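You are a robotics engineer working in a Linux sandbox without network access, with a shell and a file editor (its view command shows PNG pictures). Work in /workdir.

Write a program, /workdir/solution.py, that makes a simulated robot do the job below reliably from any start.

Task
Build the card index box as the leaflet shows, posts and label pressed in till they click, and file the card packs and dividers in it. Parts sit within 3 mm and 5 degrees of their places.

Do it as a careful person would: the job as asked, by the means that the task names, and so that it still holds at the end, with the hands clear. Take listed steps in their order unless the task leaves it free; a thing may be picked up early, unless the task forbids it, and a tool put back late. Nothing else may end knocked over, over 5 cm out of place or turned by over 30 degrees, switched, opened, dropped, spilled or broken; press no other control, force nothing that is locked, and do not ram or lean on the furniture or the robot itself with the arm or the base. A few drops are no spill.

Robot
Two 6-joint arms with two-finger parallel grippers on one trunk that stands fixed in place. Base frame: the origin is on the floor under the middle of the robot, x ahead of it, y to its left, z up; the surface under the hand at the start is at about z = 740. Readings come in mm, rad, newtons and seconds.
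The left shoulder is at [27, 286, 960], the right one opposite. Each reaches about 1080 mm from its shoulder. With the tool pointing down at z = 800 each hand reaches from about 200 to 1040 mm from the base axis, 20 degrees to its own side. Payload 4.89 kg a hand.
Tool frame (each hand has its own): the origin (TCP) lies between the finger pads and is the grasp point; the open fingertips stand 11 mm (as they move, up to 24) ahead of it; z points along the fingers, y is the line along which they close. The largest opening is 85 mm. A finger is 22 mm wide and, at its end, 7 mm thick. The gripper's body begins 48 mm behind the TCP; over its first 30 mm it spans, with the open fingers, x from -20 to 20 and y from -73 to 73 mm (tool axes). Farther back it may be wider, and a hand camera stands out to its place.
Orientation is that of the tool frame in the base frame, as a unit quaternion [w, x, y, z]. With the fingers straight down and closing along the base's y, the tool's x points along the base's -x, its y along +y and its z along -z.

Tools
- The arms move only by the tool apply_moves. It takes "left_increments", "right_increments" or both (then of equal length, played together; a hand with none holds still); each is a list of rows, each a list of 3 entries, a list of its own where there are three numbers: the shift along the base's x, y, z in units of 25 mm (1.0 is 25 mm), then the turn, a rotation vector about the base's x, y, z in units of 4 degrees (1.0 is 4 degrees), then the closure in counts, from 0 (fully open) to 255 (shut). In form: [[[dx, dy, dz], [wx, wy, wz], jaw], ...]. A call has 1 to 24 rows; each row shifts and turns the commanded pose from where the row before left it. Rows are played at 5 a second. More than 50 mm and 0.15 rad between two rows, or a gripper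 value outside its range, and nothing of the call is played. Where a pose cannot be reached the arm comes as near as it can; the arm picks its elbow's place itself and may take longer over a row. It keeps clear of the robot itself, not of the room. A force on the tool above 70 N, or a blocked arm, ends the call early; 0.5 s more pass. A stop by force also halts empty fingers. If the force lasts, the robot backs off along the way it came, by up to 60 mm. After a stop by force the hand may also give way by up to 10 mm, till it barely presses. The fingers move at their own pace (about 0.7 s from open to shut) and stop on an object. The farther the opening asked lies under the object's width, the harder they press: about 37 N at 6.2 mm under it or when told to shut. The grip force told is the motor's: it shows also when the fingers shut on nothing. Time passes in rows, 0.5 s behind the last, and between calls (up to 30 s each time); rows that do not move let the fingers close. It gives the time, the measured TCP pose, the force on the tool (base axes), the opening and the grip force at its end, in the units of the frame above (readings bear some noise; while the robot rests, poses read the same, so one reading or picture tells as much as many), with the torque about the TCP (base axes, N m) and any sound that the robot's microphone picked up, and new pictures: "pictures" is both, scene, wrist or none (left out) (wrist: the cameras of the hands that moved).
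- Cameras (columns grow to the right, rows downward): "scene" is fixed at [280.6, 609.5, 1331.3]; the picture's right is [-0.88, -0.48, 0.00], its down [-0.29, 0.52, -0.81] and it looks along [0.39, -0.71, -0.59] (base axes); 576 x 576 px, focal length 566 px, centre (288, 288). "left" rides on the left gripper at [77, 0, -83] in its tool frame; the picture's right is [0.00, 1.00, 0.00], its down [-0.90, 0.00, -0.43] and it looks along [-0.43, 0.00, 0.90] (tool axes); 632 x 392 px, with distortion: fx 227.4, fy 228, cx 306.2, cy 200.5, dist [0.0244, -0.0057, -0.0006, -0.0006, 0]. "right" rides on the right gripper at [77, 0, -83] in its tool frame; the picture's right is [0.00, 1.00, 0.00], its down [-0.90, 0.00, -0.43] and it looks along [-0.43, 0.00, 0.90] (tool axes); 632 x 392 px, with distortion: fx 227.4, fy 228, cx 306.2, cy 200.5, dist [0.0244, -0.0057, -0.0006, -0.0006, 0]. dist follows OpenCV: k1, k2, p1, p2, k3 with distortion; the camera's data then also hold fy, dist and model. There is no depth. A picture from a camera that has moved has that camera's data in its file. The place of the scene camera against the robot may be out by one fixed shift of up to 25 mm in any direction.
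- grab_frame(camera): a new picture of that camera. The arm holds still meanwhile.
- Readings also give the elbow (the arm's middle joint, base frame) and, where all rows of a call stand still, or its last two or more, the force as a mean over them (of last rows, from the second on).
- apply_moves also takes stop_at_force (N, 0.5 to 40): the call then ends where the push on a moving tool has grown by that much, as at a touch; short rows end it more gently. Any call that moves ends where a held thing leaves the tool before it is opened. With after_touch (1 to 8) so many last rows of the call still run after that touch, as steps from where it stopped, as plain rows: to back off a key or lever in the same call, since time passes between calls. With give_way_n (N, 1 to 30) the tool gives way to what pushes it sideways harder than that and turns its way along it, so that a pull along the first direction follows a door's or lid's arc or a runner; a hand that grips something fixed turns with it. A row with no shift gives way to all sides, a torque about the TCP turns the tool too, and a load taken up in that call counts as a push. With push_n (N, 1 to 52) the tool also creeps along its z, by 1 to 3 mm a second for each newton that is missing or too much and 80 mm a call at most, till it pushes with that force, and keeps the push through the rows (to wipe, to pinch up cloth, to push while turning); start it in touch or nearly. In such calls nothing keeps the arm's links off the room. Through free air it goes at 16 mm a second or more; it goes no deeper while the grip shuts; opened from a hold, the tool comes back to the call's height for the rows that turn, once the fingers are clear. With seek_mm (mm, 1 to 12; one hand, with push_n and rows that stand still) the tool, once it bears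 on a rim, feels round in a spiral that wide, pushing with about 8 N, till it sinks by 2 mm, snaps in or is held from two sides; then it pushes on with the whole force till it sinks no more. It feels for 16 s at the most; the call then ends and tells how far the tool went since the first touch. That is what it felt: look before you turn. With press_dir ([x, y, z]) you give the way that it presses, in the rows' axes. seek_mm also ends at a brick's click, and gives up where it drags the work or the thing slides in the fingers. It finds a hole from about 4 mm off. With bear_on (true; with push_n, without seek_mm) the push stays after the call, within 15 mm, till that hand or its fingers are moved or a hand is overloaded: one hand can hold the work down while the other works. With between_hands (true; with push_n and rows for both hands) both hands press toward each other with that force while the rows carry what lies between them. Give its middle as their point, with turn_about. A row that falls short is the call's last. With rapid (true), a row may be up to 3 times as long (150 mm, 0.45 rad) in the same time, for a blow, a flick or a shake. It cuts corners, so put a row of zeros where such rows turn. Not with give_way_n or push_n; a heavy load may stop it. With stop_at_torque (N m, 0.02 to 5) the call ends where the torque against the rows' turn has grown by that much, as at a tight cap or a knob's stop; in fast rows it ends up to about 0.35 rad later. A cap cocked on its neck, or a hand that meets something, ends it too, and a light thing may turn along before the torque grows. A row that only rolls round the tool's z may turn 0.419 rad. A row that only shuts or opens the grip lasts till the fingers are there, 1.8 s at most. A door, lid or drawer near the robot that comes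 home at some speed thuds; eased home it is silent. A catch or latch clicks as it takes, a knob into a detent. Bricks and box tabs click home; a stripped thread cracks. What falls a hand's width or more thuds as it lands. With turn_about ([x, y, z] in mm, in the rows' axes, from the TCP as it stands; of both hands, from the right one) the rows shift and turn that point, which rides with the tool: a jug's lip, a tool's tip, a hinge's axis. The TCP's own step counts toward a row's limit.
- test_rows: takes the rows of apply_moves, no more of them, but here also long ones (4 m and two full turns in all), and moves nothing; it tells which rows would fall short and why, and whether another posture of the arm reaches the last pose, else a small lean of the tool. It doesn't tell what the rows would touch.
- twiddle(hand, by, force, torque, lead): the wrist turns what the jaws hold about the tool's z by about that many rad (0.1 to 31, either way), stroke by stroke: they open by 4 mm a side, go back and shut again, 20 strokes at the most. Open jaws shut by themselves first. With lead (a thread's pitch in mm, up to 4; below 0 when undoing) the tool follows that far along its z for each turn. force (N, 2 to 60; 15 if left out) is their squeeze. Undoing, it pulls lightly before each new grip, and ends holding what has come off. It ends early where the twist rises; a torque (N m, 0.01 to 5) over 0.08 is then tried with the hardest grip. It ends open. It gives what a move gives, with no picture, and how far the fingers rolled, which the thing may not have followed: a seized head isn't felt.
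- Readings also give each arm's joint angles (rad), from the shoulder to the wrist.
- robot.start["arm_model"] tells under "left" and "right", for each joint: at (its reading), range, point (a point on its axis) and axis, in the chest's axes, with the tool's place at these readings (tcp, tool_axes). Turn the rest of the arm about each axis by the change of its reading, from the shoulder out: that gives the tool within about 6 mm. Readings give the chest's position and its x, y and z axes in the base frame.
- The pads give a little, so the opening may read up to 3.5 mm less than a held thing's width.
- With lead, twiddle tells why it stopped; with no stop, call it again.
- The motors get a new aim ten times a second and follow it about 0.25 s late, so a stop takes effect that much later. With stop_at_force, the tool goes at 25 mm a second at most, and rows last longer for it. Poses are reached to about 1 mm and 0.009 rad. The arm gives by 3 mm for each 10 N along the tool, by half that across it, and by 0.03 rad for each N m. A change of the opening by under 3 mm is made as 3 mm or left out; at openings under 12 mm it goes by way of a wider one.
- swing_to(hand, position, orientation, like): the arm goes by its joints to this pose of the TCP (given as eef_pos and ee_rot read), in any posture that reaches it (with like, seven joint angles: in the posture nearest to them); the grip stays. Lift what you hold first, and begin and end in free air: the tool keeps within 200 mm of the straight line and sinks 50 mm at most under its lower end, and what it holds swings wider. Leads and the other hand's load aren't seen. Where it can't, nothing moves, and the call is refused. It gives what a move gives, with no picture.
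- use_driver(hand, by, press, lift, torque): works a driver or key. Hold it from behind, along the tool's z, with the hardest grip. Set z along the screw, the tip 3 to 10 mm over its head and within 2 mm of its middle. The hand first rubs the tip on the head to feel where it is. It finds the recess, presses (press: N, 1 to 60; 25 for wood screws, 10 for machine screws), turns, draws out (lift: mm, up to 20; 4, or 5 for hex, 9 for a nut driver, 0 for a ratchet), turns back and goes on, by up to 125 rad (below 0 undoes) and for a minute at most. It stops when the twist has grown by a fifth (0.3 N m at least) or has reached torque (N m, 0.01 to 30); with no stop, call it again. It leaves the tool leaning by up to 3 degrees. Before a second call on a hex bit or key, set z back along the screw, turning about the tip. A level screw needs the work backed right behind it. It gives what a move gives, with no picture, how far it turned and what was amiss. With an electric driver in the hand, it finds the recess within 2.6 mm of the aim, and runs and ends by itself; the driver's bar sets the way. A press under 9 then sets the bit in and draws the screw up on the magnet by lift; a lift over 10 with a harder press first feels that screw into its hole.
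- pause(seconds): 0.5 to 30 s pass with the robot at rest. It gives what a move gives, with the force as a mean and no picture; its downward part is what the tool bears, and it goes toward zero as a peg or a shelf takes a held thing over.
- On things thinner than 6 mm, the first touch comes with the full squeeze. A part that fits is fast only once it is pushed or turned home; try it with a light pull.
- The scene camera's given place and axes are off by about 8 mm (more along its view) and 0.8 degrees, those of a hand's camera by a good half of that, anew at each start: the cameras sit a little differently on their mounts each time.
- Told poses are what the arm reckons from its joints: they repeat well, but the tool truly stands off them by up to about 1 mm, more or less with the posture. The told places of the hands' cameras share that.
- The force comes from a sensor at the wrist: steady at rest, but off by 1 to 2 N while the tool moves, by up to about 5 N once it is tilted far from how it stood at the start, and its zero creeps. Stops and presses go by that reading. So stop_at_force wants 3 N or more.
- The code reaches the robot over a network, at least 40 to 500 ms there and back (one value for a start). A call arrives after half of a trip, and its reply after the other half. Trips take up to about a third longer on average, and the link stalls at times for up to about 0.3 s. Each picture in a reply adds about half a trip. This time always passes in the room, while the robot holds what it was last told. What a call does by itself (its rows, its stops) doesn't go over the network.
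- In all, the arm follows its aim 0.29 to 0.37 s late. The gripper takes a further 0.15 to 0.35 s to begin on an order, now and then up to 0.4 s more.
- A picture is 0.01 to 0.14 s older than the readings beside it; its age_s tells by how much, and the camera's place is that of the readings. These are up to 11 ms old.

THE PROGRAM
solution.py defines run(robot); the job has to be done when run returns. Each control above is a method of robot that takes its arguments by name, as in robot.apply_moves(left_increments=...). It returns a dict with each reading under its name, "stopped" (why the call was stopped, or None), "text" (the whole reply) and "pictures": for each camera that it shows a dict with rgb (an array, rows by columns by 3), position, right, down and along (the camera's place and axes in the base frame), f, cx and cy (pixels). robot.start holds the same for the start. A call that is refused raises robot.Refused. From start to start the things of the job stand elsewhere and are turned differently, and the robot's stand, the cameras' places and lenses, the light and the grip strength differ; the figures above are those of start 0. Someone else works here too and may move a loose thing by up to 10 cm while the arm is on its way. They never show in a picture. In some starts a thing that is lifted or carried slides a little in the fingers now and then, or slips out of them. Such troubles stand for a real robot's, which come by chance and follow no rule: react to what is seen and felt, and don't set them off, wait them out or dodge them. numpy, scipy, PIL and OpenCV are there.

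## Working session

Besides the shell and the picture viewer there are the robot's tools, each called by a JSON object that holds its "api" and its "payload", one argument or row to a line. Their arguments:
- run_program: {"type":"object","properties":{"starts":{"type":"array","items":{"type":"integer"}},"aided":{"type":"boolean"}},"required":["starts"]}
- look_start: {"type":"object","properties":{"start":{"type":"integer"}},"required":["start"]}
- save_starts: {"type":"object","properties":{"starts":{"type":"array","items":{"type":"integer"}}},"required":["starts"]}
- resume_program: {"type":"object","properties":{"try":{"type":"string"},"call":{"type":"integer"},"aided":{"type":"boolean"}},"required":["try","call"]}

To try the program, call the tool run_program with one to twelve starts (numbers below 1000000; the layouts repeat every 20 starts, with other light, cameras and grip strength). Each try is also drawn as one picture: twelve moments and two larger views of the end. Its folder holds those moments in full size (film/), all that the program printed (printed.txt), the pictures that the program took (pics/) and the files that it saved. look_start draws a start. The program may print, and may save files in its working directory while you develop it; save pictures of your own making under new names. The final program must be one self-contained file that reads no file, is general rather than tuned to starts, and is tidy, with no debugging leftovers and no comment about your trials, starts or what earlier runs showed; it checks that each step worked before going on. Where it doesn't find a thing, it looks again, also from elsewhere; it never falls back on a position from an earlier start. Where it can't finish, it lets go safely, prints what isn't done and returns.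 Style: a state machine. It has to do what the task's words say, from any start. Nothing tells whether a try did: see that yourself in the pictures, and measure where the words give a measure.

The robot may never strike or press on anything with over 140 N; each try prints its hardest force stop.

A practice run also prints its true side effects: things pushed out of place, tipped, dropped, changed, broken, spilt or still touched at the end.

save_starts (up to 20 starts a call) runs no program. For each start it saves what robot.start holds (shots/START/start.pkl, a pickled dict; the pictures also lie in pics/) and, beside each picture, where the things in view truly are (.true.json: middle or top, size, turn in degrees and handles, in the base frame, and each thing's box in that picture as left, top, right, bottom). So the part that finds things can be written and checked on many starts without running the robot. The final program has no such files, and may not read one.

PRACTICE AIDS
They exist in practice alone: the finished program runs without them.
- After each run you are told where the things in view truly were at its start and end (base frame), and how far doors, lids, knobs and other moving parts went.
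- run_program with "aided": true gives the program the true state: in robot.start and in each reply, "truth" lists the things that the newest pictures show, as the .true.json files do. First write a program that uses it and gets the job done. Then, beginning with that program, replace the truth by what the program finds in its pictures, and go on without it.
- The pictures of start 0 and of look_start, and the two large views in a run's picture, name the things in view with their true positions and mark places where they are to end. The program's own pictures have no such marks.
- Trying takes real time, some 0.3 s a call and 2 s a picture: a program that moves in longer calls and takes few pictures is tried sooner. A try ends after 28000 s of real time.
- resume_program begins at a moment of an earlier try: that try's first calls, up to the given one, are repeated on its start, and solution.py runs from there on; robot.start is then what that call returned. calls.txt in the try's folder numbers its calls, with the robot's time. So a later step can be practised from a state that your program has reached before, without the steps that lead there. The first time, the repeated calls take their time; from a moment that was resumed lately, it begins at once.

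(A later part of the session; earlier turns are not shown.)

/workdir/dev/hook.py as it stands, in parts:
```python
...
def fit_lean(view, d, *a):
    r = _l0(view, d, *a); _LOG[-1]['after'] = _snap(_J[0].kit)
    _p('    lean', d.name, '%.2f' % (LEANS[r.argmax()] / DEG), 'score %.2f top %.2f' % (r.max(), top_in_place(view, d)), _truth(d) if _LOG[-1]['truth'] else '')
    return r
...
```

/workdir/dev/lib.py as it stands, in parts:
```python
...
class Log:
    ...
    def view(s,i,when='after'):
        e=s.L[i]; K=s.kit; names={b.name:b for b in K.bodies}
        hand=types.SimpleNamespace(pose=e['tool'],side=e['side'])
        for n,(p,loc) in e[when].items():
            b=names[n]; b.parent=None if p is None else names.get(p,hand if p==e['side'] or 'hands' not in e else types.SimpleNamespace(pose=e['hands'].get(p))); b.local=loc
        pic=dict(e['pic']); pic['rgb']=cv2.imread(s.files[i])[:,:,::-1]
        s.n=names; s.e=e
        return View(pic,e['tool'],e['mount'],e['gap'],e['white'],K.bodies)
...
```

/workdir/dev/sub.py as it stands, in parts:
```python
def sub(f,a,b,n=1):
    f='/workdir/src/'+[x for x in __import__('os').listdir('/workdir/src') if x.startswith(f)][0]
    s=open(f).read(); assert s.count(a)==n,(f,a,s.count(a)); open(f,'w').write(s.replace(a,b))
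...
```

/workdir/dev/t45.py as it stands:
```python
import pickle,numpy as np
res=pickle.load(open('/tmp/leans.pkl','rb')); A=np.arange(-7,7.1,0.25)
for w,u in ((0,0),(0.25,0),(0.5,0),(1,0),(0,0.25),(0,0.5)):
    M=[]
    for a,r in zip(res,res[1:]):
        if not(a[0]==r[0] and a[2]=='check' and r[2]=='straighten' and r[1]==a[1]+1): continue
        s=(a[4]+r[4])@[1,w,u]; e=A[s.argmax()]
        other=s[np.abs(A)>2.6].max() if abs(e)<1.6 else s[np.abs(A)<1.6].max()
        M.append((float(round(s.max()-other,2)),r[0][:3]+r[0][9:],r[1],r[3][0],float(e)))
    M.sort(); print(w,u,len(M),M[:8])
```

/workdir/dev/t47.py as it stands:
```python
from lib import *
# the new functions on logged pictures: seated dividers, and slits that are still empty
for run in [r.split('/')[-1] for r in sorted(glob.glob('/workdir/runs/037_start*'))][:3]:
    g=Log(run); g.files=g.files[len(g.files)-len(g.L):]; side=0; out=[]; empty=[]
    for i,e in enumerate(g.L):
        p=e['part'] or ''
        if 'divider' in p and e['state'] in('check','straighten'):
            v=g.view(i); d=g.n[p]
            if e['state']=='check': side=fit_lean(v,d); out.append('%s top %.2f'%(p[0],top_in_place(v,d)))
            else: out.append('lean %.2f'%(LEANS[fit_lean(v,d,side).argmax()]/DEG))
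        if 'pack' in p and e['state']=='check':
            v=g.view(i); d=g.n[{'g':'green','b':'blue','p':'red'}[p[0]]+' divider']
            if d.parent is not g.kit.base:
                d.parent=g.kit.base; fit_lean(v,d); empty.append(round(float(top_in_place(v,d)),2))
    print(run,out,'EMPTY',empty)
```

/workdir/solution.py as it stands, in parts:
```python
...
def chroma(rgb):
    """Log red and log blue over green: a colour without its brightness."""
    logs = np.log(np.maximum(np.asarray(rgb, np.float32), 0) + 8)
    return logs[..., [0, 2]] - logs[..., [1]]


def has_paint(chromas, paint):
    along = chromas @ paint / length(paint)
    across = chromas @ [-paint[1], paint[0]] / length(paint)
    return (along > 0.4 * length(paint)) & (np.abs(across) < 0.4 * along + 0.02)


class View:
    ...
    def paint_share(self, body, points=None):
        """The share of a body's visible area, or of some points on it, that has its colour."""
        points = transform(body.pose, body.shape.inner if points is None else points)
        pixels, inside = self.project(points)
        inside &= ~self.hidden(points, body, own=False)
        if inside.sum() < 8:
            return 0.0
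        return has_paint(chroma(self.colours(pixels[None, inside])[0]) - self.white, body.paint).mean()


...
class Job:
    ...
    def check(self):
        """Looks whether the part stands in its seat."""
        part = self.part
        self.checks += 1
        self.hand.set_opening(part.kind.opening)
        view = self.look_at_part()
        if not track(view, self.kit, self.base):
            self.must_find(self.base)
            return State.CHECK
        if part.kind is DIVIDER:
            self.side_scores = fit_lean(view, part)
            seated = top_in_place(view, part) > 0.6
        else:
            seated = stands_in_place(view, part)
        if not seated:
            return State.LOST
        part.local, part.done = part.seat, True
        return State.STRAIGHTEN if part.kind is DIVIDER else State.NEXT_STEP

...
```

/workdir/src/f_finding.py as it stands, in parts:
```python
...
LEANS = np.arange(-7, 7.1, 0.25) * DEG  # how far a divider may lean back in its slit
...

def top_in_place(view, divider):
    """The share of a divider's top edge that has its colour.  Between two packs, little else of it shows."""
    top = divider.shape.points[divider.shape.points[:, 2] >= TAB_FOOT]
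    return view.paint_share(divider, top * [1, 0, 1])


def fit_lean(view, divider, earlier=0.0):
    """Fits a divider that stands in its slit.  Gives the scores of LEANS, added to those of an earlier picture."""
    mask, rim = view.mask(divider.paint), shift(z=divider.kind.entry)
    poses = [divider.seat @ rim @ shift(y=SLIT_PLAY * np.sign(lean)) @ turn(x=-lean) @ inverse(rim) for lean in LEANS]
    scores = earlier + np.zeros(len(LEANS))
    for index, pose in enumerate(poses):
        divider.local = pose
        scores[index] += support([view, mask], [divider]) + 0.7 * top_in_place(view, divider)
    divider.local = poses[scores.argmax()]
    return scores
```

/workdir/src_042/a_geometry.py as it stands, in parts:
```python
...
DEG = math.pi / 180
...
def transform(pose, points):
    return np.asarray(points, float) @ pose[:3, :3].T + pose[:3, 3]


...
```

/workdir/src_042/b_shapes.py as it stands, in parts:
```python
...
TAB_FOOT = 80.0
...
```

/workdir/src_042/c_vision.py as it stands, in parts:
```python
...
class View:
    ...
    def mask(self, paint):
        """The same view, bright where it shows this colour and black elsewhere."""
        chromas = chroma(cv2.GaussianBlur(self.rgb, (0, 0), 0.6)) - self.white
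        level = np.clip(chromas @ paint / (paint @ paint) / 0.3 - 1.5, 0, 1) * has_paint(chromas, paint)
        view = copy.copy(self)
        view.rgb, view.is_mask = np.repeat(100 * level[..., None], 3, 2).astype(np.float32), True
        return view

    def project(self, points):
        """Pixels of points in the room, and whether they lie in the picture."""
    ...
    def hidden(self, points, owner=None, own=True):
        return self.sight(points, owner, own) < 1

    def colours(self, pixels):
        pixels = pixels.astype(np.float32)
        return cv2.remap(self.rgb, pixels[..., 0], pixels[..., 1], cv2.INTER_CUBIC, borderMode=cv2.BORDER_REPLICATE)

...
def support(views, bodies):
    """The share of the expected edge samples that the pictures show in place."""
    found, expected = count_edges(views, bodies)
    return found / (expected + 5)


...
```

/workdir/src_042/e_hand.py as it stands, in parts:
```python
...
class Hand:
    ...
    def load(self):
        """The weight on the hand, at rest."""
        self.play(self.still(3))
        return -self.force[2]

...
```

```bash
cd /workdir; cat src/g_locating.py src/h_planning.py
```

```text
# --------------------------------------------------------------------------
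# Locating a part that has fallen, however it lies
# --------------------------------------------------------------------------

DIRECTIONS = 12  # into which the edges in a picture are sorted
HEIGHTS = TABLE + np.arange(0, 150, 2.0)  # at which an edge of a fallen part may be
FAR = 1000.0
EVEN = 0.6  # speaks neither for nor against a part: where the picture is burnt out, or on a label's card
SIGHTS = ((0, 0), (22, 0), (10, 24), (10, -24))  # tilts of the camera, ahead and aside, in degrees
AROUND_A_FALL = ((0, 0), (-120, 0), (100, 0), (0, 160), (0, -160), (-220, 120), (-220, -120))
FLIPS = (np.eye(4), turn(x=math.pi), turn(y=math.pi), turn(z=math.pi))


class Clues:
    """What a picture shows of a lost part: its colour, and edges that no known thing explains."""

    def __init__(self, view, part):
        self.view = view
        rgb = cv2.GaussianBlur(view.rgb, (0, 0), 0.8)
        chromas, brightness = chroma(rgb) - view.white, rgb.mean(2)
        pale = (np.linalg.norm(chromas, axis=2) < 0.3) & (brightness > 0.55 * np.median(brightness))
        painted = pale if part.kind is PANEL else has_paint(chromas, part.paint)
        unsure = (rgb.max(2) > 240) | (pale & maximum_filter(painted, 31) & (part.kind is LABEL))
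        self.painted = np.maximum(painted, EVEN * unsure)
        rows, columns = np.mgrid[:rgb.shape[0]:2, :rgb.shape[1]:2] + 0.5
        ends = view.eye + FAR * view.rays(np.c_[columns.ravel(), rows.ravel()])
        self.depth = FAR * view.sight(ends).reshape(rows.shape)

        down, right = np.gradient(rgb, axis=(0, 1)) / (brightness[..., None] + 25)
        doubled = ((right + 1j * down) ** 2).mean(2)
        strength = np.abs(doubled) / (np.abs(doubled) + (1.5 * FAINTEST_EDGE) ** 2)
        angles = np.arange(DIRECTIONS) * math.pi / DIRECTIONS
        self.edges = np.array([strength * np.cos(np.angle(doubled) / 2 - angle) ** 24 for angle in angles])
        known = Edges(view, [body for body in view.bodies if body.known], 0)
        explained = np.zeros(self.edges.shape, bool)
        explained[(self.direction(known.normals), *self.cells(view.project(known.points)[0]))] = True
        self.edges *= ~maximum_filter(explained, (3, 5, 5), mode="wrap")

    @staticmethod
    def direction(normals):
        return np.rint(np.arctan2(normals[..., 1], normals[..., 0]) * DIRECTIONS / math.pi).astype(int) % DIRECTIONS

    def cells(self, pixels):
        return tuple(np.clip(np.rint(pixels[..., 1 - axis]).astype(int), 0, self.painted.shape[axis] - 1)
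                     for axis in (0, 1))

    def in_sight(self, points):
        pixels, inside = self.view.project(points)
        rows, columns = self.cells(pixels)
        free = np.linalg.norm(points - self.view.eye, axis=-1) < self.depth[rows // 2, columns // 2] + 3
        return pixels, inside & free

    def edge_score(self, starts, ends):
        """For lines in the room: their length in pixels that lies on edges, less that which does not."""
        shares = (np.arange(6)[:, None] + 0.5) / 6
        pixels, seen = self.in_sight(starts[..., None, :] + (ends - starts)[..., None, :] * shares)
        along = pixels[..., -1:, :] - pixels[..., :1, :]
        found = self.edges[(self.direction(along[..., ::-1] * [-1, 1]), *self.cells(pixels))]
        return ((found - 0.25) * seen * np.linalg.norm(along, axis=-1)).sum(-1) / 5

    def paint_score(self, points):
        pixels, seen = self.in_sight(points)
        return ((self.painted[self.cells(pixels)] - EVEN) * seen).mean(-1)

    def segments(self):
        """The longest straight, unexplained edges that have the part's colour on one side."""
        pictures = (16 * np.sqrt(self.view.rgb.mean(2)), cv2.GaussianBlur(self.painted * 100.0, (0, 0), 1.0))
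        found = (cv2.createLineSegmentDetector().detect(picture.astype(np.uint8))[0] for picture in pictures)
        results = []
        for a, b in (line.reshape(2, 2) for lines in found if lines is not None for line in lines):
            pixels, normal = np.linspace(a, b, 12), unit((b - a)[::-1] * [-1, 1])
            painted = max(self.painted[self.cells(pixels + side * normal)].mean() for side in (-2, 2))
            fresh = self.edges[(self.direction(normal), *self.cells(pixels))].mean()
            if length(b - a) > 12 and painted > 0.5 and fresh > 0.3:
                results.append((length(b - a) * fresh, np.array([a, b], float)))
        return [ends for _, ends in sorted(results, key=lambda result: -result[0])[:20]]


def lines_in_room(clues, longest):
    """Gives each segment of each picture the heights at which the other pictures show it, too."""
    results = []
    for own in clues:
        for segment in own.segments():
            first, second = (own.view.eye + np.outer((HEIGHTS - own.view.eye[2]) / min(ray[2], -0.1), ray)
                             for ray in own.view.rays(segment))
            i, j = np.nonzero(np.linalg.norm(first[:, None] - second, axis=2) < longest + 3)
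            if len(i):
                scores = sum(other.edge_score(first[i], second[j]) for other in clues if other is not own)
                results.append((scores.max(), first[i[scores.argmax()]], second[j[scores.argmax()]]))
    return [(a, b) for _, a, b in sorted(results, key=lambda result: -result[0])[:24]]


def boxes_along(a, b, size):
    """The frames of all boxes of this size that have a corner at a, and an edge that runs through b."""
    along = unit(b - a)
    across = unit(np.cross(along, [0.36, 0.48, 0.8]))
    rolls = Rotation.from_rotvec(np.outer(np.arange(0, 360, 4) * DEG, along)).as_matrix()
    frames = rolls @ np.c_[along, across, np.cross(along, across)]
    for axis in np.flatnonzero(size > length(b - a) - 4):
        for side in (-1, 1):
            poses = np.tile(np.eye(4), (len(frames), 1, 1))
            poses[:, :3, :3] = np.roll(frames, axis, axis=2)
            poses[:, :3, 3] = a + poses[:, :3, :3] @ (np.roll([1, 1, side], axis) * size / 2)
            yield from poses


def box_scores(clues, poses, size):
    """How well boxes of this size, with their middles at these poses, agree with the pictures."""
    def placed(points):
        return np.einsum("nij,mj->nmi", poses[:, :3, :3], points) + poses[:, None, :3, 3]

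    faces = np.array([np.roll([0, a, b], axis) for axis in range(3) for a in (-1, 1) for b in (-1, 1)])
    starts, ends = (placed((faces + end * (faces == 0)) * size / 2) for end in (-1, 1))
    inner = placed((qmc.Sobol(3, seed=0).random(16) - 0.5) * size * 0.8)
    scores = 0.0
    for each in clues:
        eye = np.einsum("nij,ni->nj", poses[:, :3, :3], each.view.eye - poses[:, :3, 3])
        fronts = (eye[:, None] * faces > size / 2).sum(2)
        edges = each.edge_score(starts, ends)
        scores += (edges * (fronts == 1) + 0.3 * np.maximum(edges, 0) * (fronts == 2)).sum(1)
        scores += size.sum() * each.paint_score(inner)
    return scores


def is_possible(part, kit):
    """Whether the part, as it is thought to lie, leaves the table and the other things their room."""
    points = transform(part.pose, part.shape.inner)
    shares = [np.mean(other.shape.distance(transform(inverse(other.pose), points)) < 3) for other in kit.others(part)]
    if part.kind is DIVIDER:
        tab = transform(part.pose, [[part.grip_x, 0, part.shape.size[2] - 6]])
        shares += [holder.shape.distance(transform(inverse(holder.pose), tab))[0] < -3 for holder in kit.holders]
        points = np.vstack([points, tab])
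    return max(shares, default=0) < 0.5 and points[:, 2].min() > TABLE - 2


def refinements(views, part, pose):
    """Fits the part, starting from a box at this pose: each way round, and also lying level.
    Gives the likelihood of each pose."""
    middle = shift(*part.shape.middle)
    for flip in FLIPS[:{DIVIDER: 4, LABEL: 2}.get(part.kind, 1)]:
        part.local = pose @ flip @ inverse(middle)
        fit(views, [part], part, ANYHOW, (4, 2, 5, 0, 0, 0) if views[0].is_mask else None, middle)
        axis = np.abs(part.pose[2, :3]).argmax()
        tilt = np.cross(part.pose[2, :3], np.eye(3)[axis] * np.sign(part.pose[2, axis]))
        if axis == 2 or length(tilt) > 3.5 * DEG:
            yield 1.0
        if length(tilt) < 14 * DEG:
            part.local = part.pose @ middle @ turn(*-tilt) @ inverse(middle)
            fit(views, [part], part, np.r_[ANYHOW[:3], np.where(np.arange(3) == axis, ANYHOW[3], 1e-4)], centre=middle)
            yield 1.1


def likely_boxes(clues, size):
    """The poses, a little apart from each other, at which a box of this size agrees best with the pictures."""
    poses = np.array([pose for line in lines_in_room(clues, size.max()) for a, b in (line, line[::-1])
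                      for pose in boxes_along(a, b, size)]).reshape(-1, 4, 4)
    scores = box_scores(clues, poses, size)
    for _ in range(min(14, len(poses))):
        pose = poses[scores.argmax()]
        scores[np.linalg.norm(poses[:, :3, 3] - pose[:3, 3], axis=1) < 4] = -np.inf
        yield pose


def locate_in(views, kit, part):
    """Searches some pictures for a part in any pose, and tells whether it was found."""
    part.parent, part.local = None, None
    clues, size, middle = [Clues(view, part) for view in views], part.shape.core, shift(*part.shape.middle)
    usual = [holder.pose @ place @ turn(x=lean * DEG) for lean in range(-12, 13, 3)
             for holder, place in ((part.rack, part.slot), (kit.base, part.seat))] + [part.last_seen]
    masks = [view.mask(part.paint) for view in views if part.kind is DIVIDER]  # tell it from one that it leans on
    results = [(0.0, None)]
    for pose in (*likely_boxes(clues, size), *(pose @ middle for pose in usual)):
        for likelihood in refinements(masks + views, part, pose):
            paint = np.mean([each.paint_score(transform(part.pose, part.shape.inner)) for each in clues])
            if paint > -0.05 and is_possible(part, kit) and support(views, [part]) > 0.55:
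                found, expected = count_edges(masks + views, [part])
                score = box_scores(clues, (part.pose @ middle)[None], size)[0]
                results.append((likelihood * (score + (2 * found - expected) * part.shape.spacing), part.local))
    part.local = max(results, key=lambda result: result[0])[1]
    return part.known


def line_contrast(views, part, height):
    """How strongly the part's faces are lined at this height."""
    contrasts = [0.0]
    for view in views:
        side = np.sign(transform(inverse(part.pose), view.eye)[1])
        z, x = np.meshgrid(height + np.arange(-2.5, 2.6), np.linspace(-0.42, 0.42, 48) * part.shape.size[0])
        points = transform(part.pose, np.c_[x.ravel(), np.full(x.size, side * part.shape.size[1] / 2), z.ravel()])
        pixels, inside = view.project(points)
        seen = (inside & ~view.hidden(points, part, own=False)).reshape(8, -1).all(1)
        strips = np.log(np.maximum(view.colours(pixels[None]).mean(2), 0) + 8).reshape(8, 6, -1).mean(1)
        contrasts += np.abs(np.diff(strips[seen], 2)).mean(1).tolist()
    return np.median(contrasts)


def is_upside_down(views, part):
    """Whether a part whose ends look alike has its top where its foot is thought to be."""
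    height, line, up = part.shape.size[2], part.shape.line, part.pose[:3, 2]
    if abs(up[2]) > 0.7:
        return up[2] < 0
    if line:
        return line_contrast(views, part, height - line) > line_contrast(views, part, line)
    if abs(up @ part.last_seen[:3, 2]) > 0.7:
        return up @ part.last_seen[:3, 2] < 0
    return up[:2] @ (transform(part.pose, part.shape.middle) - part.last_seen[:3, 3])[:2] < 0


def set_right_way_round(views, part):
    """Of the poses in which the part looks alike, takes the one that is most likely its own."""
    middle = shift(*part.shape.middle)
    if part.kind not in (DIVIDER, LABEL) and is_upside_down(views, part):
        part.local = part.pose @ middle @ turn(x=math.pi) @ inverse(middle)
    if not part.is_handed and np.trace((inverse(part.last_seen) @ part.pose)[:2, :2]) < 0:
        part.local = part.pose @ turn(z=math.pi)


def sits_at(part, pose, height):
    """Whether a part stands the right way round at this pose, and less than this much above it."""
    off = inverse(pose) @ part.pose
    along = off[0, 0] if part.is_handed else abs(off[0, 0])
    return (part.kind is POST or along > 0.99) and off[2, 2] > 0.99 and length(off[:2, 3]) < 2.5 and off[2, 3] < height


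def survey(hand, place):
    """Pictures of a place on the table from several sides, to which the racks and the base are fitted."""
    kit, views = hand.kit, []
    point = np.r_[min(place[0], kit.back - 40), place[1], TABLE + 20]
    hand.set_opening(WIDEST)
    for ahead, aside in SIGHTS:
        target = hand.facing(point, 290, turn(aside * DEG, -ahead * DEG) @ turn(y=CLEAR_SIGHT) @ DOWN)
        hand.travel(target, 0 if views else TRAVEL_HEIGHT)
        views.append(hand.look())
    for holder in kit.holders:
        if not track(views[1], kit, holder):
            search_view(views[1], kit, holder)
    return views


def look_for(hand, part):
    """Searches for a part round where it was last seen, and tells whether it was found."""
    for place in part.last_seen[:2, 3] + AROUND_A_FALL:
        for _ in range(2):
            views = survey(hand, place)
            if not locate_in(views, hand.kit, part):
                break
            middle = transform(part.pose, part.shape.middle)[:2]
            if length(middle - place) < 80:
                set_right_way_round(views, part)
                return True
            place = middle
    return False


# --------------------------------------------------------------------------
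# Planning how to take a fallen part, and how to pass it to the other hand
# --------------------------------------------------------------------------

STEEPEST = 50 * DEG  # tilt of a tool that reaches for a fallen part
LEAFLET_BEHIND, LEAFLET_LEAN = 172.0, 25 * DEG  # it stands this far behind the middle of the racks
DRAG_GAP = 16.0  # between the fingertips that slide a part
MEETING = (440.0, 0.0, 900.0)  # over bare table, where the hands pass a part on


@dataclass
class Grip:
    """A way to hold a part."""
    tool: np.ndarray  # in the part's frame
    width: float
    opening: float
    depth: float  # how far the fingertips reach past the part's near side
    cost: float = 0.0
    fit_for_use: bool = False  # the part can be put in as it is held


def hand_boxes(width, opening):
    """The room that a hand needs to come along its z with this opening, and to shut on this width."""
    tip, half = fingertip_reach(width), opening / 2
    boxes = [((-22, -half / 2 - 54, -300), (22, half / 2 + 54, tip - 62)),
             ((-48, -48, -300), (48, 48, -85)), ((40, -28, -300), (105, 28, -65))]
    for side in (-1, 1):
        for x, out, back, front in ((12, 8, 15, 0), (12, 15, 40, 15), (20, 33, 62, 36)):
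            low, high = sorted((side * (width / 2 + 0.5), side * (half + out)))
            boxes.append(((-x, low, tip - back), (x, high, tip - front)))
    return np.array(boxes, float)


def clearance(tools, boxes, obstacles):
    """For each tool pose, how far its boxes stay from the obstacles, which are (pose, box)."""
    centres, halves = boxes.mean(1), (boxes[:, 1] - boxes[:, 0]) / 2
    result = np.full(len(tools), np.inf)
    for pose, (low, high) in obstacles:
        axes = pose[:3, :3].T @ tools[:, :3, :3]
        middle = np.einsum("nij,ni->nj", tools[:, :3, :3], transform(pose, (low + high) / 2) - tools[:, :3, 3])
        crossed = np.cross(np.eye(3)[:, None], axes[:, None]).reshape(-1, 9, 3) + 1e-6
        lines = unit(np.concatenate([np.broadcast_to(np.eye(3), axes.shape), axes, crossed], 1))
        apart = np.abs(lines @ (middle[:, None] - centres).transpose(0, 2, 1)) - np.abs(lines) @ halves.T
        apart -= (np.abs(lines @ axes.transpose(0, 2, 1)) @ (high - low) / 2)[..., None]
        result = np.minimum(result, apart.max(1).min(1))
    return result


def floors(kit):
    """The table, the racks and the base, a little lower than they are: fingertips may touch them."""
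    table = np.eye(4), np.array([(0, -FAR, 0), (2 * FAR, FAR, TABLE - 1.5)])
    return [table] + [(shift(z=-1.5) @ holder.pose, holder.shape.boxes[0]) for holder in kit.holders]


def things(kit, part):
    """The leaflet and the other parts."""
    leaflet = shift(kit.back, 0, TABLE) @ turn(y=LEAFLET_LEAN), np.array([(0, -300, 0), (50, 300, 310)])
    return [leaflet] + [(other.pose, box) for other in kit.others(part) for box in other.shape.boxes]


def grips_across(part, axis, opening):
    """Ways to hold a part with the fingers closing along one of its axes."""
    size, closing = part.shape.core, np.eye(3)[axis]
    for way in (sign * np.eye(3)[other] for other in range(3) if other != axis for sign in (-1, 1)):
        aside = np.cross(closing, way)
        span, extent = abs(size @ aside) / 2, abs(size @ way)
        offsets = np.linspace(-1, 1, 2 * int(span / 7) + 1) * max(span - 7, 0)
        for offset, depth, tilt, roll in product(offsets, (1, 4, 9, 15), (0, 20, -20, 40, -40), (0, math.pi)):
            tool = shift(*part.shape.middle + aside * offset + way * (depth - extent / 2))
            tool[:3, :3] = np.c_[aside, closing, way]
            tool = tool @ turn(y=tilt * DEG) @ turn(z=roll) @ shift(z=-fingertip_reach(size[axis]))
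            pinch = min(depth, extent) * min(span, 11)
            cost = 1.0 + 2 / math.sqrt(pinch) + abs(offset) / 150 + (tilt / 80) ** 2 + 0.5 * (depth > extent + 3)
            yield Grip(tool, size[axis], opening, depth, cost + 1.0 * (part.kind is DIVIDER and axis != 1))


def ways_to_hold(part):
    """Lists of grips, each with one width and opening."""
    for axis, play in product(np.flatnonzero(part.shape.core < WIDEST - 4), (12, 6)):
        width = part.shape.core[axis]
        grips = list(grips_across(part, axis, min(width + play, WIDEST)))
        if axis == 1:
            grips += [Grip(tool, width, width + play, part.kind.depth, fit_for_use=True) for tool in part.grips()]
        yield grips


def meeting(giver, taker, part, grip):
    """Where the giver shows a part to the taker: the giver's pose, and the taker's in the part's frame.

    If the giver's grip is fit for use, the taker only looks at the part's face."""
    width, middle = part.shape.size[1], shift(*part.shape.middle)
    takers = part.grips()
    if grip.fit_for_use:
        takers = [middle @ turn(x=side * 90 * DEG) @ turn(z=roll) @ DOWN for side in (1, -1) for roll in (0, math.pi)]
    else:
        held = [(grip.tool, box) for box in hand_boxes(grip.width, grip.opening)]
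        gaps = clearance(np.array(takers), hand_boxes(width, width + 14), held)
        takers = [tool for tool, gap in zip(takers, gaps) if gap > 3 and -0.8 < tool[:3, 2] @ grip.tool[:3, 2] < 0.4]
    options, seat = [], giver.kit.base.pose @ part.seat
    for tool, yaw in product(takers, np.arange(-45, 46, 15) * DEG):
        up, across = unit(-tool[:3, 2] - grip.tool[:3, 2]), unit(tool[:3, 2] - grip.tool[:3, 2]) * giver.sign
        pose = shift(*MEETING) @ turn(z=yaw)
        pose[:3, :3] = pose[:3, :3] @ [np.cross(across, up), across, up]
        pose = pose @ inverse(middle)
        last = (giver, seat @ grip.tool) if grip.fit_for_use else (taker, seat @ tool)
        stations = ((giver, pose @ grip.tool), (taker, pose @ tool), last)
        if all(hand.reaches(at) for hand, at in stations):
            strain = sum(max(abs(hand.roll(at)), 135 * DEG) for hand, at in stations)
            options.append((strain + 0.3 * abs(yaw), pose @ grip.tool, tool))
    return min(options, key=lambda option: option[0])[1:] if options else None


def plan_grip(hand, taker, part, failed):
    """The best grip at a part as it lies, not much like those that have failed; None if there is none."""
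    ranked = []
    for grips in ways_to_hold(part):
        grips = [grip for grip in grips if (part.pose @ grip.tool)[2, 2] < -math.cos(STEEPEST)]
        if not grips:
            continue
        tools, boxes = part.pose @ np.array([grip.tool for grip in grips]), hand_boxes(grips[0].width, grips[0].opening)
        own = clearance(tools, boxes, [(part.pose, box) for box in part.shape.boxes])
        below, beside = clearance(tools, boxes, floors(hand.kit)), clearance(tools, boxes, things(hand.kit, part))
        costs = 1.5 * (1 + tools[:, 2, 2]) + np.maximum(3 - below, 0) / 10 + np.maximum(1 - beside / 6, 0) ** 2
        costs += 3 / (grips[0].opening - grips[0].width)
        for tool in failed:
            near = np.linalg.norm(tools[:, :3, 3] - tool[:3, 3], axis=1) < 12
            costs += near & (tools[:, :3, 2] @ tool[:3, 2] > 0.96)
        gaps = np.min([own, below, beside], 0)
        ranked += [(grip.cost + cost, grip) for grip, cost, gap in zip(grips, costs, gaps) if gap > 0]
    grips = [grip for _, grip in sorted(ranked, key=lambda entry: entry[0]) if hand.reaches(part.pose @ grip.tool)]
    return next((grip for grip in grips if meeting(hand, taker, part, grip)), grips[0] if grips else None)


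def drag_spots(part, face):
    """Where fingertips can take a part along, and in which directions: on its upper face, or, if it is
    thin and lies aslant, behind its raised edge."""
    shape, up, slope = part.shape, np.abs(face).argmax(), part.pose[:2, :3] @ face
    if shape.core[up] > 6 or length(slope) < 8 * DEG:
        spots = [np.roll([0, a, b], up) for a, b in ((0, 0), (0.25, 0), (-0.25, 0), (0, 0.25), (0, -0.25))]
        return transform(part.pose, shape.middle + (face / 2 + spots) * shape.core), np.arange(0, 360, 15) * DEG
    middle, outline = transform(part.pose, shape.middle)[:2], transform(part.pose, shape.points)
    behind = ((middle - outline[:, :2]) @ unit(slope)).max() + 20
    return [np.r_[middle - behind * unit(slope), outline[:, 2].max()]], [math.atan2(slope[1], slope[0])]


def drag_gains(kit, part, face, steps):
    """How good it is to slide a part by each of these steps: the room for a grip at it, less the
    costs of the way, of grazing things and of tipping off what it lies on."""
    shape, holders, others = part.shape, floors(kit)[1:], things(kit, part)
    lowest = transform(part.pose, shape.points)[:, 2].min()
    walls = others + [(pose, box) for pose, box in holders if pose[2, 3] + box[1][2] > lowest]
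    axis = np.where(face == 0, shape.core, np.inf).argmin()
    width, opening = shape.core[axis], min(shape.core[axis] + 12, WIDEST)
    grips = [grip.tool for grip in grips_across(part, axis, opening) if grip.depth == 4]
    tools = part.pose @ np.array([tool for tool in grips if tool[:3, 2] @ face < -0.99])
    room = clearance((steps[:, :, None] @ tools).reshape(-1, 4, 4), hand_boxes(width, opening), walls)
    gains = np.minimum(room.reshape(*steps.shape[:2], -1).max(2), 12) - np.arange(steps.shape[1]) / 2
    for obstacles in (holders, others):
        gaps = clearance((steps @ part.pose).reshape(-1, 4, 4), np.array(shape.boxes), obstacles).reshape(gains.shape)
        graze = np.minimum.accumulate((gaps - min(gaps[0, 0], 0)).clip(max=0), axis=1)
        gains += np.where(graze > -9, graze, -np.inf)
    below = np.r_[transform(part.pose, shape.middle)[:2], TABLE + 7] + steps[..., :3, 3]
    borne = np.any([holder.shape.distance(transform(inverse(holder.pose), below)) < -6 for holder in kit.holders], 0)
    return gains - gains[0, 0] - 6 * (borne[0, 0] & ~borne)


def plan_drag(hand, part):
    """Where to put the fingertips, and the step by which to slide a part to more room; None if there is none."""
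    up = np.abs(part.pose[2, :3]).argmax()
    face = np.eye(3)[up] * np.sign(part.pose[2, up])
    points, angles = drag_spots(part, face)
    steps = np.array([[shift(far * math.cos(angle), far * math.sin(angle)) for far in range(0, 161, 10)]
                      for angle in angles])
    gains, options = drag_gains(hand.kit, part, face, steps), []
    obstacles = floors(hand.kit)[1:] + things(hand.kit, part)
    for number, (point, yaw) in enumerate(product(points, (0, 45, -45, 90, -90))):
        tool = shift(*point + EZ * fingertip_reach(DRAG_GAP)) @ turn(z=yaw * DEG) @ DOWN
        gaps = clearance((steps @ tool).reshape(-1, 4, 4), hand_boxes(DRAG_GAP, DRAG_GAP), obstacles)
        clear = np.logical_and.accumulate(gaps.reshape(gains.shape) > 1, axis=1) & (gains > 0)
        options += [(gain - 0.05 * number, tool, step) for gain, step in zip(gains[clear], steps[clear])]
    for _, tool, step in sorted(options, key=lambda option: -option[0]):
        if hand.reaches(tool) and hand.reaches(step @ tool):
            return tool, step
    return None
```

```bash
cd /workdir/dev; cat > t48.py <<'EOF'
from lib import *
from multiprocessing import Pool
def feats(v,d):
    s=fit_lean(v,d); mask=v.mask(d.paint)
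    top=d.shape.points[d.shape.points[:,2]>=TAB_FOOT]*[1,0,1]; P=transform(d.pose,top)
    px,ins=v.project(P); ins&=~v.hidden(P,d,own=False)
    lev=mask.colours(px[None,ins])[0,:,0].mean()/100 if ins.sum()>7 else 0
    return [LEANS[s.argmax()]/DEG,s.max(),top_in_place(v,d),lev,support([v,mask],[d]),support([v],[d]),support([mask],[d])]
def one(run):
    try: g=Log(run)
    except Exception: return []
    g.files=g.files[len(g.files)-len(g.L):]; out=[]
    for i,e in enumerate(g.L):
        p=e['part'] or ''
        if e.get('state')!='check' or (i+1<len(g.L) and g.L[i+1].get('state')=='check' and g.L[i+1]['part']==p): continue
        try: v=g.view(i)
        except Exception: continue
        if 'divider' in p and g.n[p].parent is g.kit.base: out.append((1,run,i,p,feats(v,g.n[p])))
        if 'pack' in p:
            d=g.n[{'g':'green','b':'blue','p':'red'}[p[0]]+' divider']
            if d.parent is g.kit.panel_rack: d.parent=g.kit.base; out.append((0,run,i,d.name,feats(v,d)))
    return out
if __name__=='__main__':
    runs=[r.split('/')[-1] for r in sorted(glob.glob('/workdir/runs/0[234]*_start*')) if r.split('/')[-1][:3] in ('020','024','030','031','036','037','042')]
    with Pool(2) as p: res=sum(p.map(one,runs,1),[])
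    pickle.dump(res,open('/tmp/pres.pkl','wb'))
    for y in (1,0):
        for c in 'gbr':
            F=np.array([r[4] for r in res if r[0]==y and r[3][0]==c])
            print('seated' if y else 'empty ',c,len(F),'min',F.min(0)[1:],'p10',np.percentile(F,10,axis=0)[1:],'max',F.max(0)[1:])
EOF
time python3 t48.py
```

```text
seated g 35 min [1.11 0.89 0.75 0.46 0.53 0.1 ] p10 [1.21 0.93 0.87 0.52 0.69 0.18] max [1.54 1.   1.01 0.86 0.94 0.79]
seated b 41 min [1.09 0.87 0.85 0.42 0.46 0.12] p10 [1.16 0.94 0.91 0.48 0.52 0.27] max [1.46 1.   1.   0.76 0.9  0.68]
seated r 42 min [1.07 0.87 0.83 0.39 0.47 0.04] p10 [1.12 0.94 0.9  0.46 0.61 0.13] max [1.34 1.   1.01 0.66 0.91 0.56]
empty  g 17 min [0.3  0.   0.   0.12 0.16 0.  ] p10 [0.3  0.   0.   0.13 0.21 0.  ] max [0.9  0.9  0.14 0.33 0.64 0.18]
empty  b 15 min [ 0.3   0.   -0.    0.14  0.17  0.  ] p10 [0.35 0.11 0.   0.18 0.24 0.  ] max [0.86 0.8  0.29 0.31 0.55 0.19]
empty  r 15 min [0.35 0.03 0.   0.14 0.1  0.  ] p10 [0.58 0.31 0.   0.19 0.18 0.05] max [0.96 1.   0.08 0.46 0.69 0.25]
real	0m45.178s
user	1m25.423s
sys	0m0.781s
```

```bash
cd /workdir/dev; sed -i 's/for w,u in .*/for w,u in ((0.7,0),(0,0.35),(0,0.5),(0,0.7),(0,1.0)):/' t45.py; python3 t45.py; python3 - <<'EOF'
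import pickle,numpy as np
res=pickle.load(open('/tmp/leans.pkl','rb')); A=np.arange(-7,7.1,0.25)
D=[]
for a,r in zip(res,res[1:]):
    if not(a[0]==r[0] and a[2]=='check' and r[2]=='straighten' and r[1]==a[1]+1): continue
    s=a[4]+r[4]; e1=A[(s@[1,.7,0]).argmax()]; e2=A[(s@[1,0,.7]).argmax()]
    if (abs(e1)<1.6)!=(abs(e2)<1.6) or abs(e1-e2)>1: D.append((r[0],r[1],r[3],e1,e2))
print(D)
EOF
```

```text
0.7 0 113 [(0.17, '037209', 83, 'r', 2.5), (0.23, '03113', 89, 'r', -2.0), (0.23, '03613', 90, 'b', -1.75), (0.26, '037209', 91, 'r', 2.75), (0.31, '037209', 116, 'r', -0.25), (0.34, '024100', 87, 'r', -1.75), (0.34, '0362', 104, 'g', 0.75), (0.36, '037209', 108, 'r', -0.25)]
0 0.35 113 [(0.1, '037209', 83, 'r', 2.5), (0.2, '0362', 104, 'g', 0.75), (0.2, '037209', 91, 'r', 2.75), (0.22, '03113', 89, 'r', -2.0), (0.23, '03613', 90, 'b', -1.75), (0.27, '024100', 87, 'r', -1.75), (0.31, '037209', 116, 'r', -0.25), (0.32, '037209', 108, 'r', -0.25)]
0 0.5 113 [(0.12, '037209', 83, 'r', 2.5), (0.22, '037209', 91, 'r', 2.75), (0.23, '03613', 90, 'b', -1.75), (0.24, '03113', 89, 'r', -2.0), (0.24, '0362', 104, 'g', 0.75), (0.32, '024100', 87, 'r', -1.75), (0.35, '037209', 116, 'r', -0.25), (0.37, '031114', 100, 'r', 4.5)]
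0 0.7 113 [(0.14, '037209', 83, 'r', 2.5), (0.23, '03613', 90, 'b', -1.75), (0.25, '037209', 91, 'r', 2.75), (0.26, '03113', 89, 'r', -2.0), (0.31, '0362', 104, 'g', 0.75), (0.34, '024100', 87, 'r', -2.0), (0.41, '031114', 100, 'r', 4.5), (0.41, '037209', 116, 'r', -0.25)]
0 1.0 113 [(0.18, '037209', 83, 'r', 2.5), (0.23, '03613', 90, 'b', -1.75), (0.29, '03113', 89, 'r', -2.0), (0.29, '037209', 91, 'r', 2.75), (0.36, '024100', 87, 'r', -2.0), (0.41, '0362', 104, 'g', 0.75), (0.42, '024100', 76, 'b', 2.0), (0.46, '031114', 100, 'r', 4.5)]
[]
```

```bash
cd /workdir/dev; cat > e51.py <<'EOF'
from sub import *
sub('c_', '''        return has_paint(chroma(self.colours(pixels[None, inside])[0]) - self.white, body.paint).mean()
''', '''        colours = self.colours(pixels[None, inside])[0]
        return colours.mean() / 100 if self.is_mask else has_paint(chroma(colours) - self.white, body.paint).mean()
''')
sub('f_', 'def top_in_place(view, divider):', 'def top_in_place(mask, divider):')
sub('f_', 'return view.paint_share(divider, top * [1, 0, 1])', 'return mask.paint_share(divider, top * [1, 0, 1])')
sub('f_', '0.7 * top_in_place(view, divider)', '0.8 * top_in_place(mask, divider)')
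sub('i_', 'seated = top_in_place(view, part) > 0.6', 'seated = top_in_place(view.mask(part.paint), part) > 0.5')
EOF
grep -q "top_in_place(mask" ../src/f_finding.py || python3 e51.py
sed -i 's/top_in_place(view, d))/top_in_place(view.mask(d.paint), d))/' hook.py
sed -i 's/top_in_place(v,d)/top_in_place(v.mask(d.paint),d)/g' t47.py t48.py
python3 t48.py; cd ..; dev/build.sh final; awk 'length>120' solution.py | wc -l; rm -rf src_044; cp -r src src_044; md5sum solution.py
```

```text
seated g 35 min [1.19 0.75 0.75 0.46 0.53 0.1 ] p10 [1.28 0.87 0.87 0.52 0.68 0.18] max [1.57 1.01 1.01 0.86 0.94 0.79]
seated b 41 min [1.11 0.85 0.85 0.42 0.42 0.12] p10 [1.25 0.91 0.91 0.48 0.52 0.27] max [1.53 1.   1.   0.76 0.9  0.74]
seated r 42 min [1.16 0.84 0.84 0.39 0.47 0.04] p10 [1.21 0.9  0.9  0.46 0.62 0.13] max [1.45 1.01 1.01 0.67 0.91 0.56]
empty  g 17 min [ 0.18 -0.   -0.    0.18  0.33  0.  ] p10 [0.22 0.   0.   0.22 0.39 0.  ] max [0.4  0.14 0.14 0.38 0.72 0.19]
empty  b 15 min [0.27 0.   0.   0.14 0.17 0.  ] p10 [0.28 0.   0.   0.18 0.24 0.  ] max [0.5  0.29 0.29 0.31 0.58 0.19]
empty  r 15 min [0.25 0.   0.   0.24 0.42 0.05] p10 [0.28 0.   0.   0.27 0.42 0.08] max [0.49 0.07 0.07 0.46 0.69 0.27]
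0
b2b10c82965c18e0820f377c85f59fc2  solution.py
```

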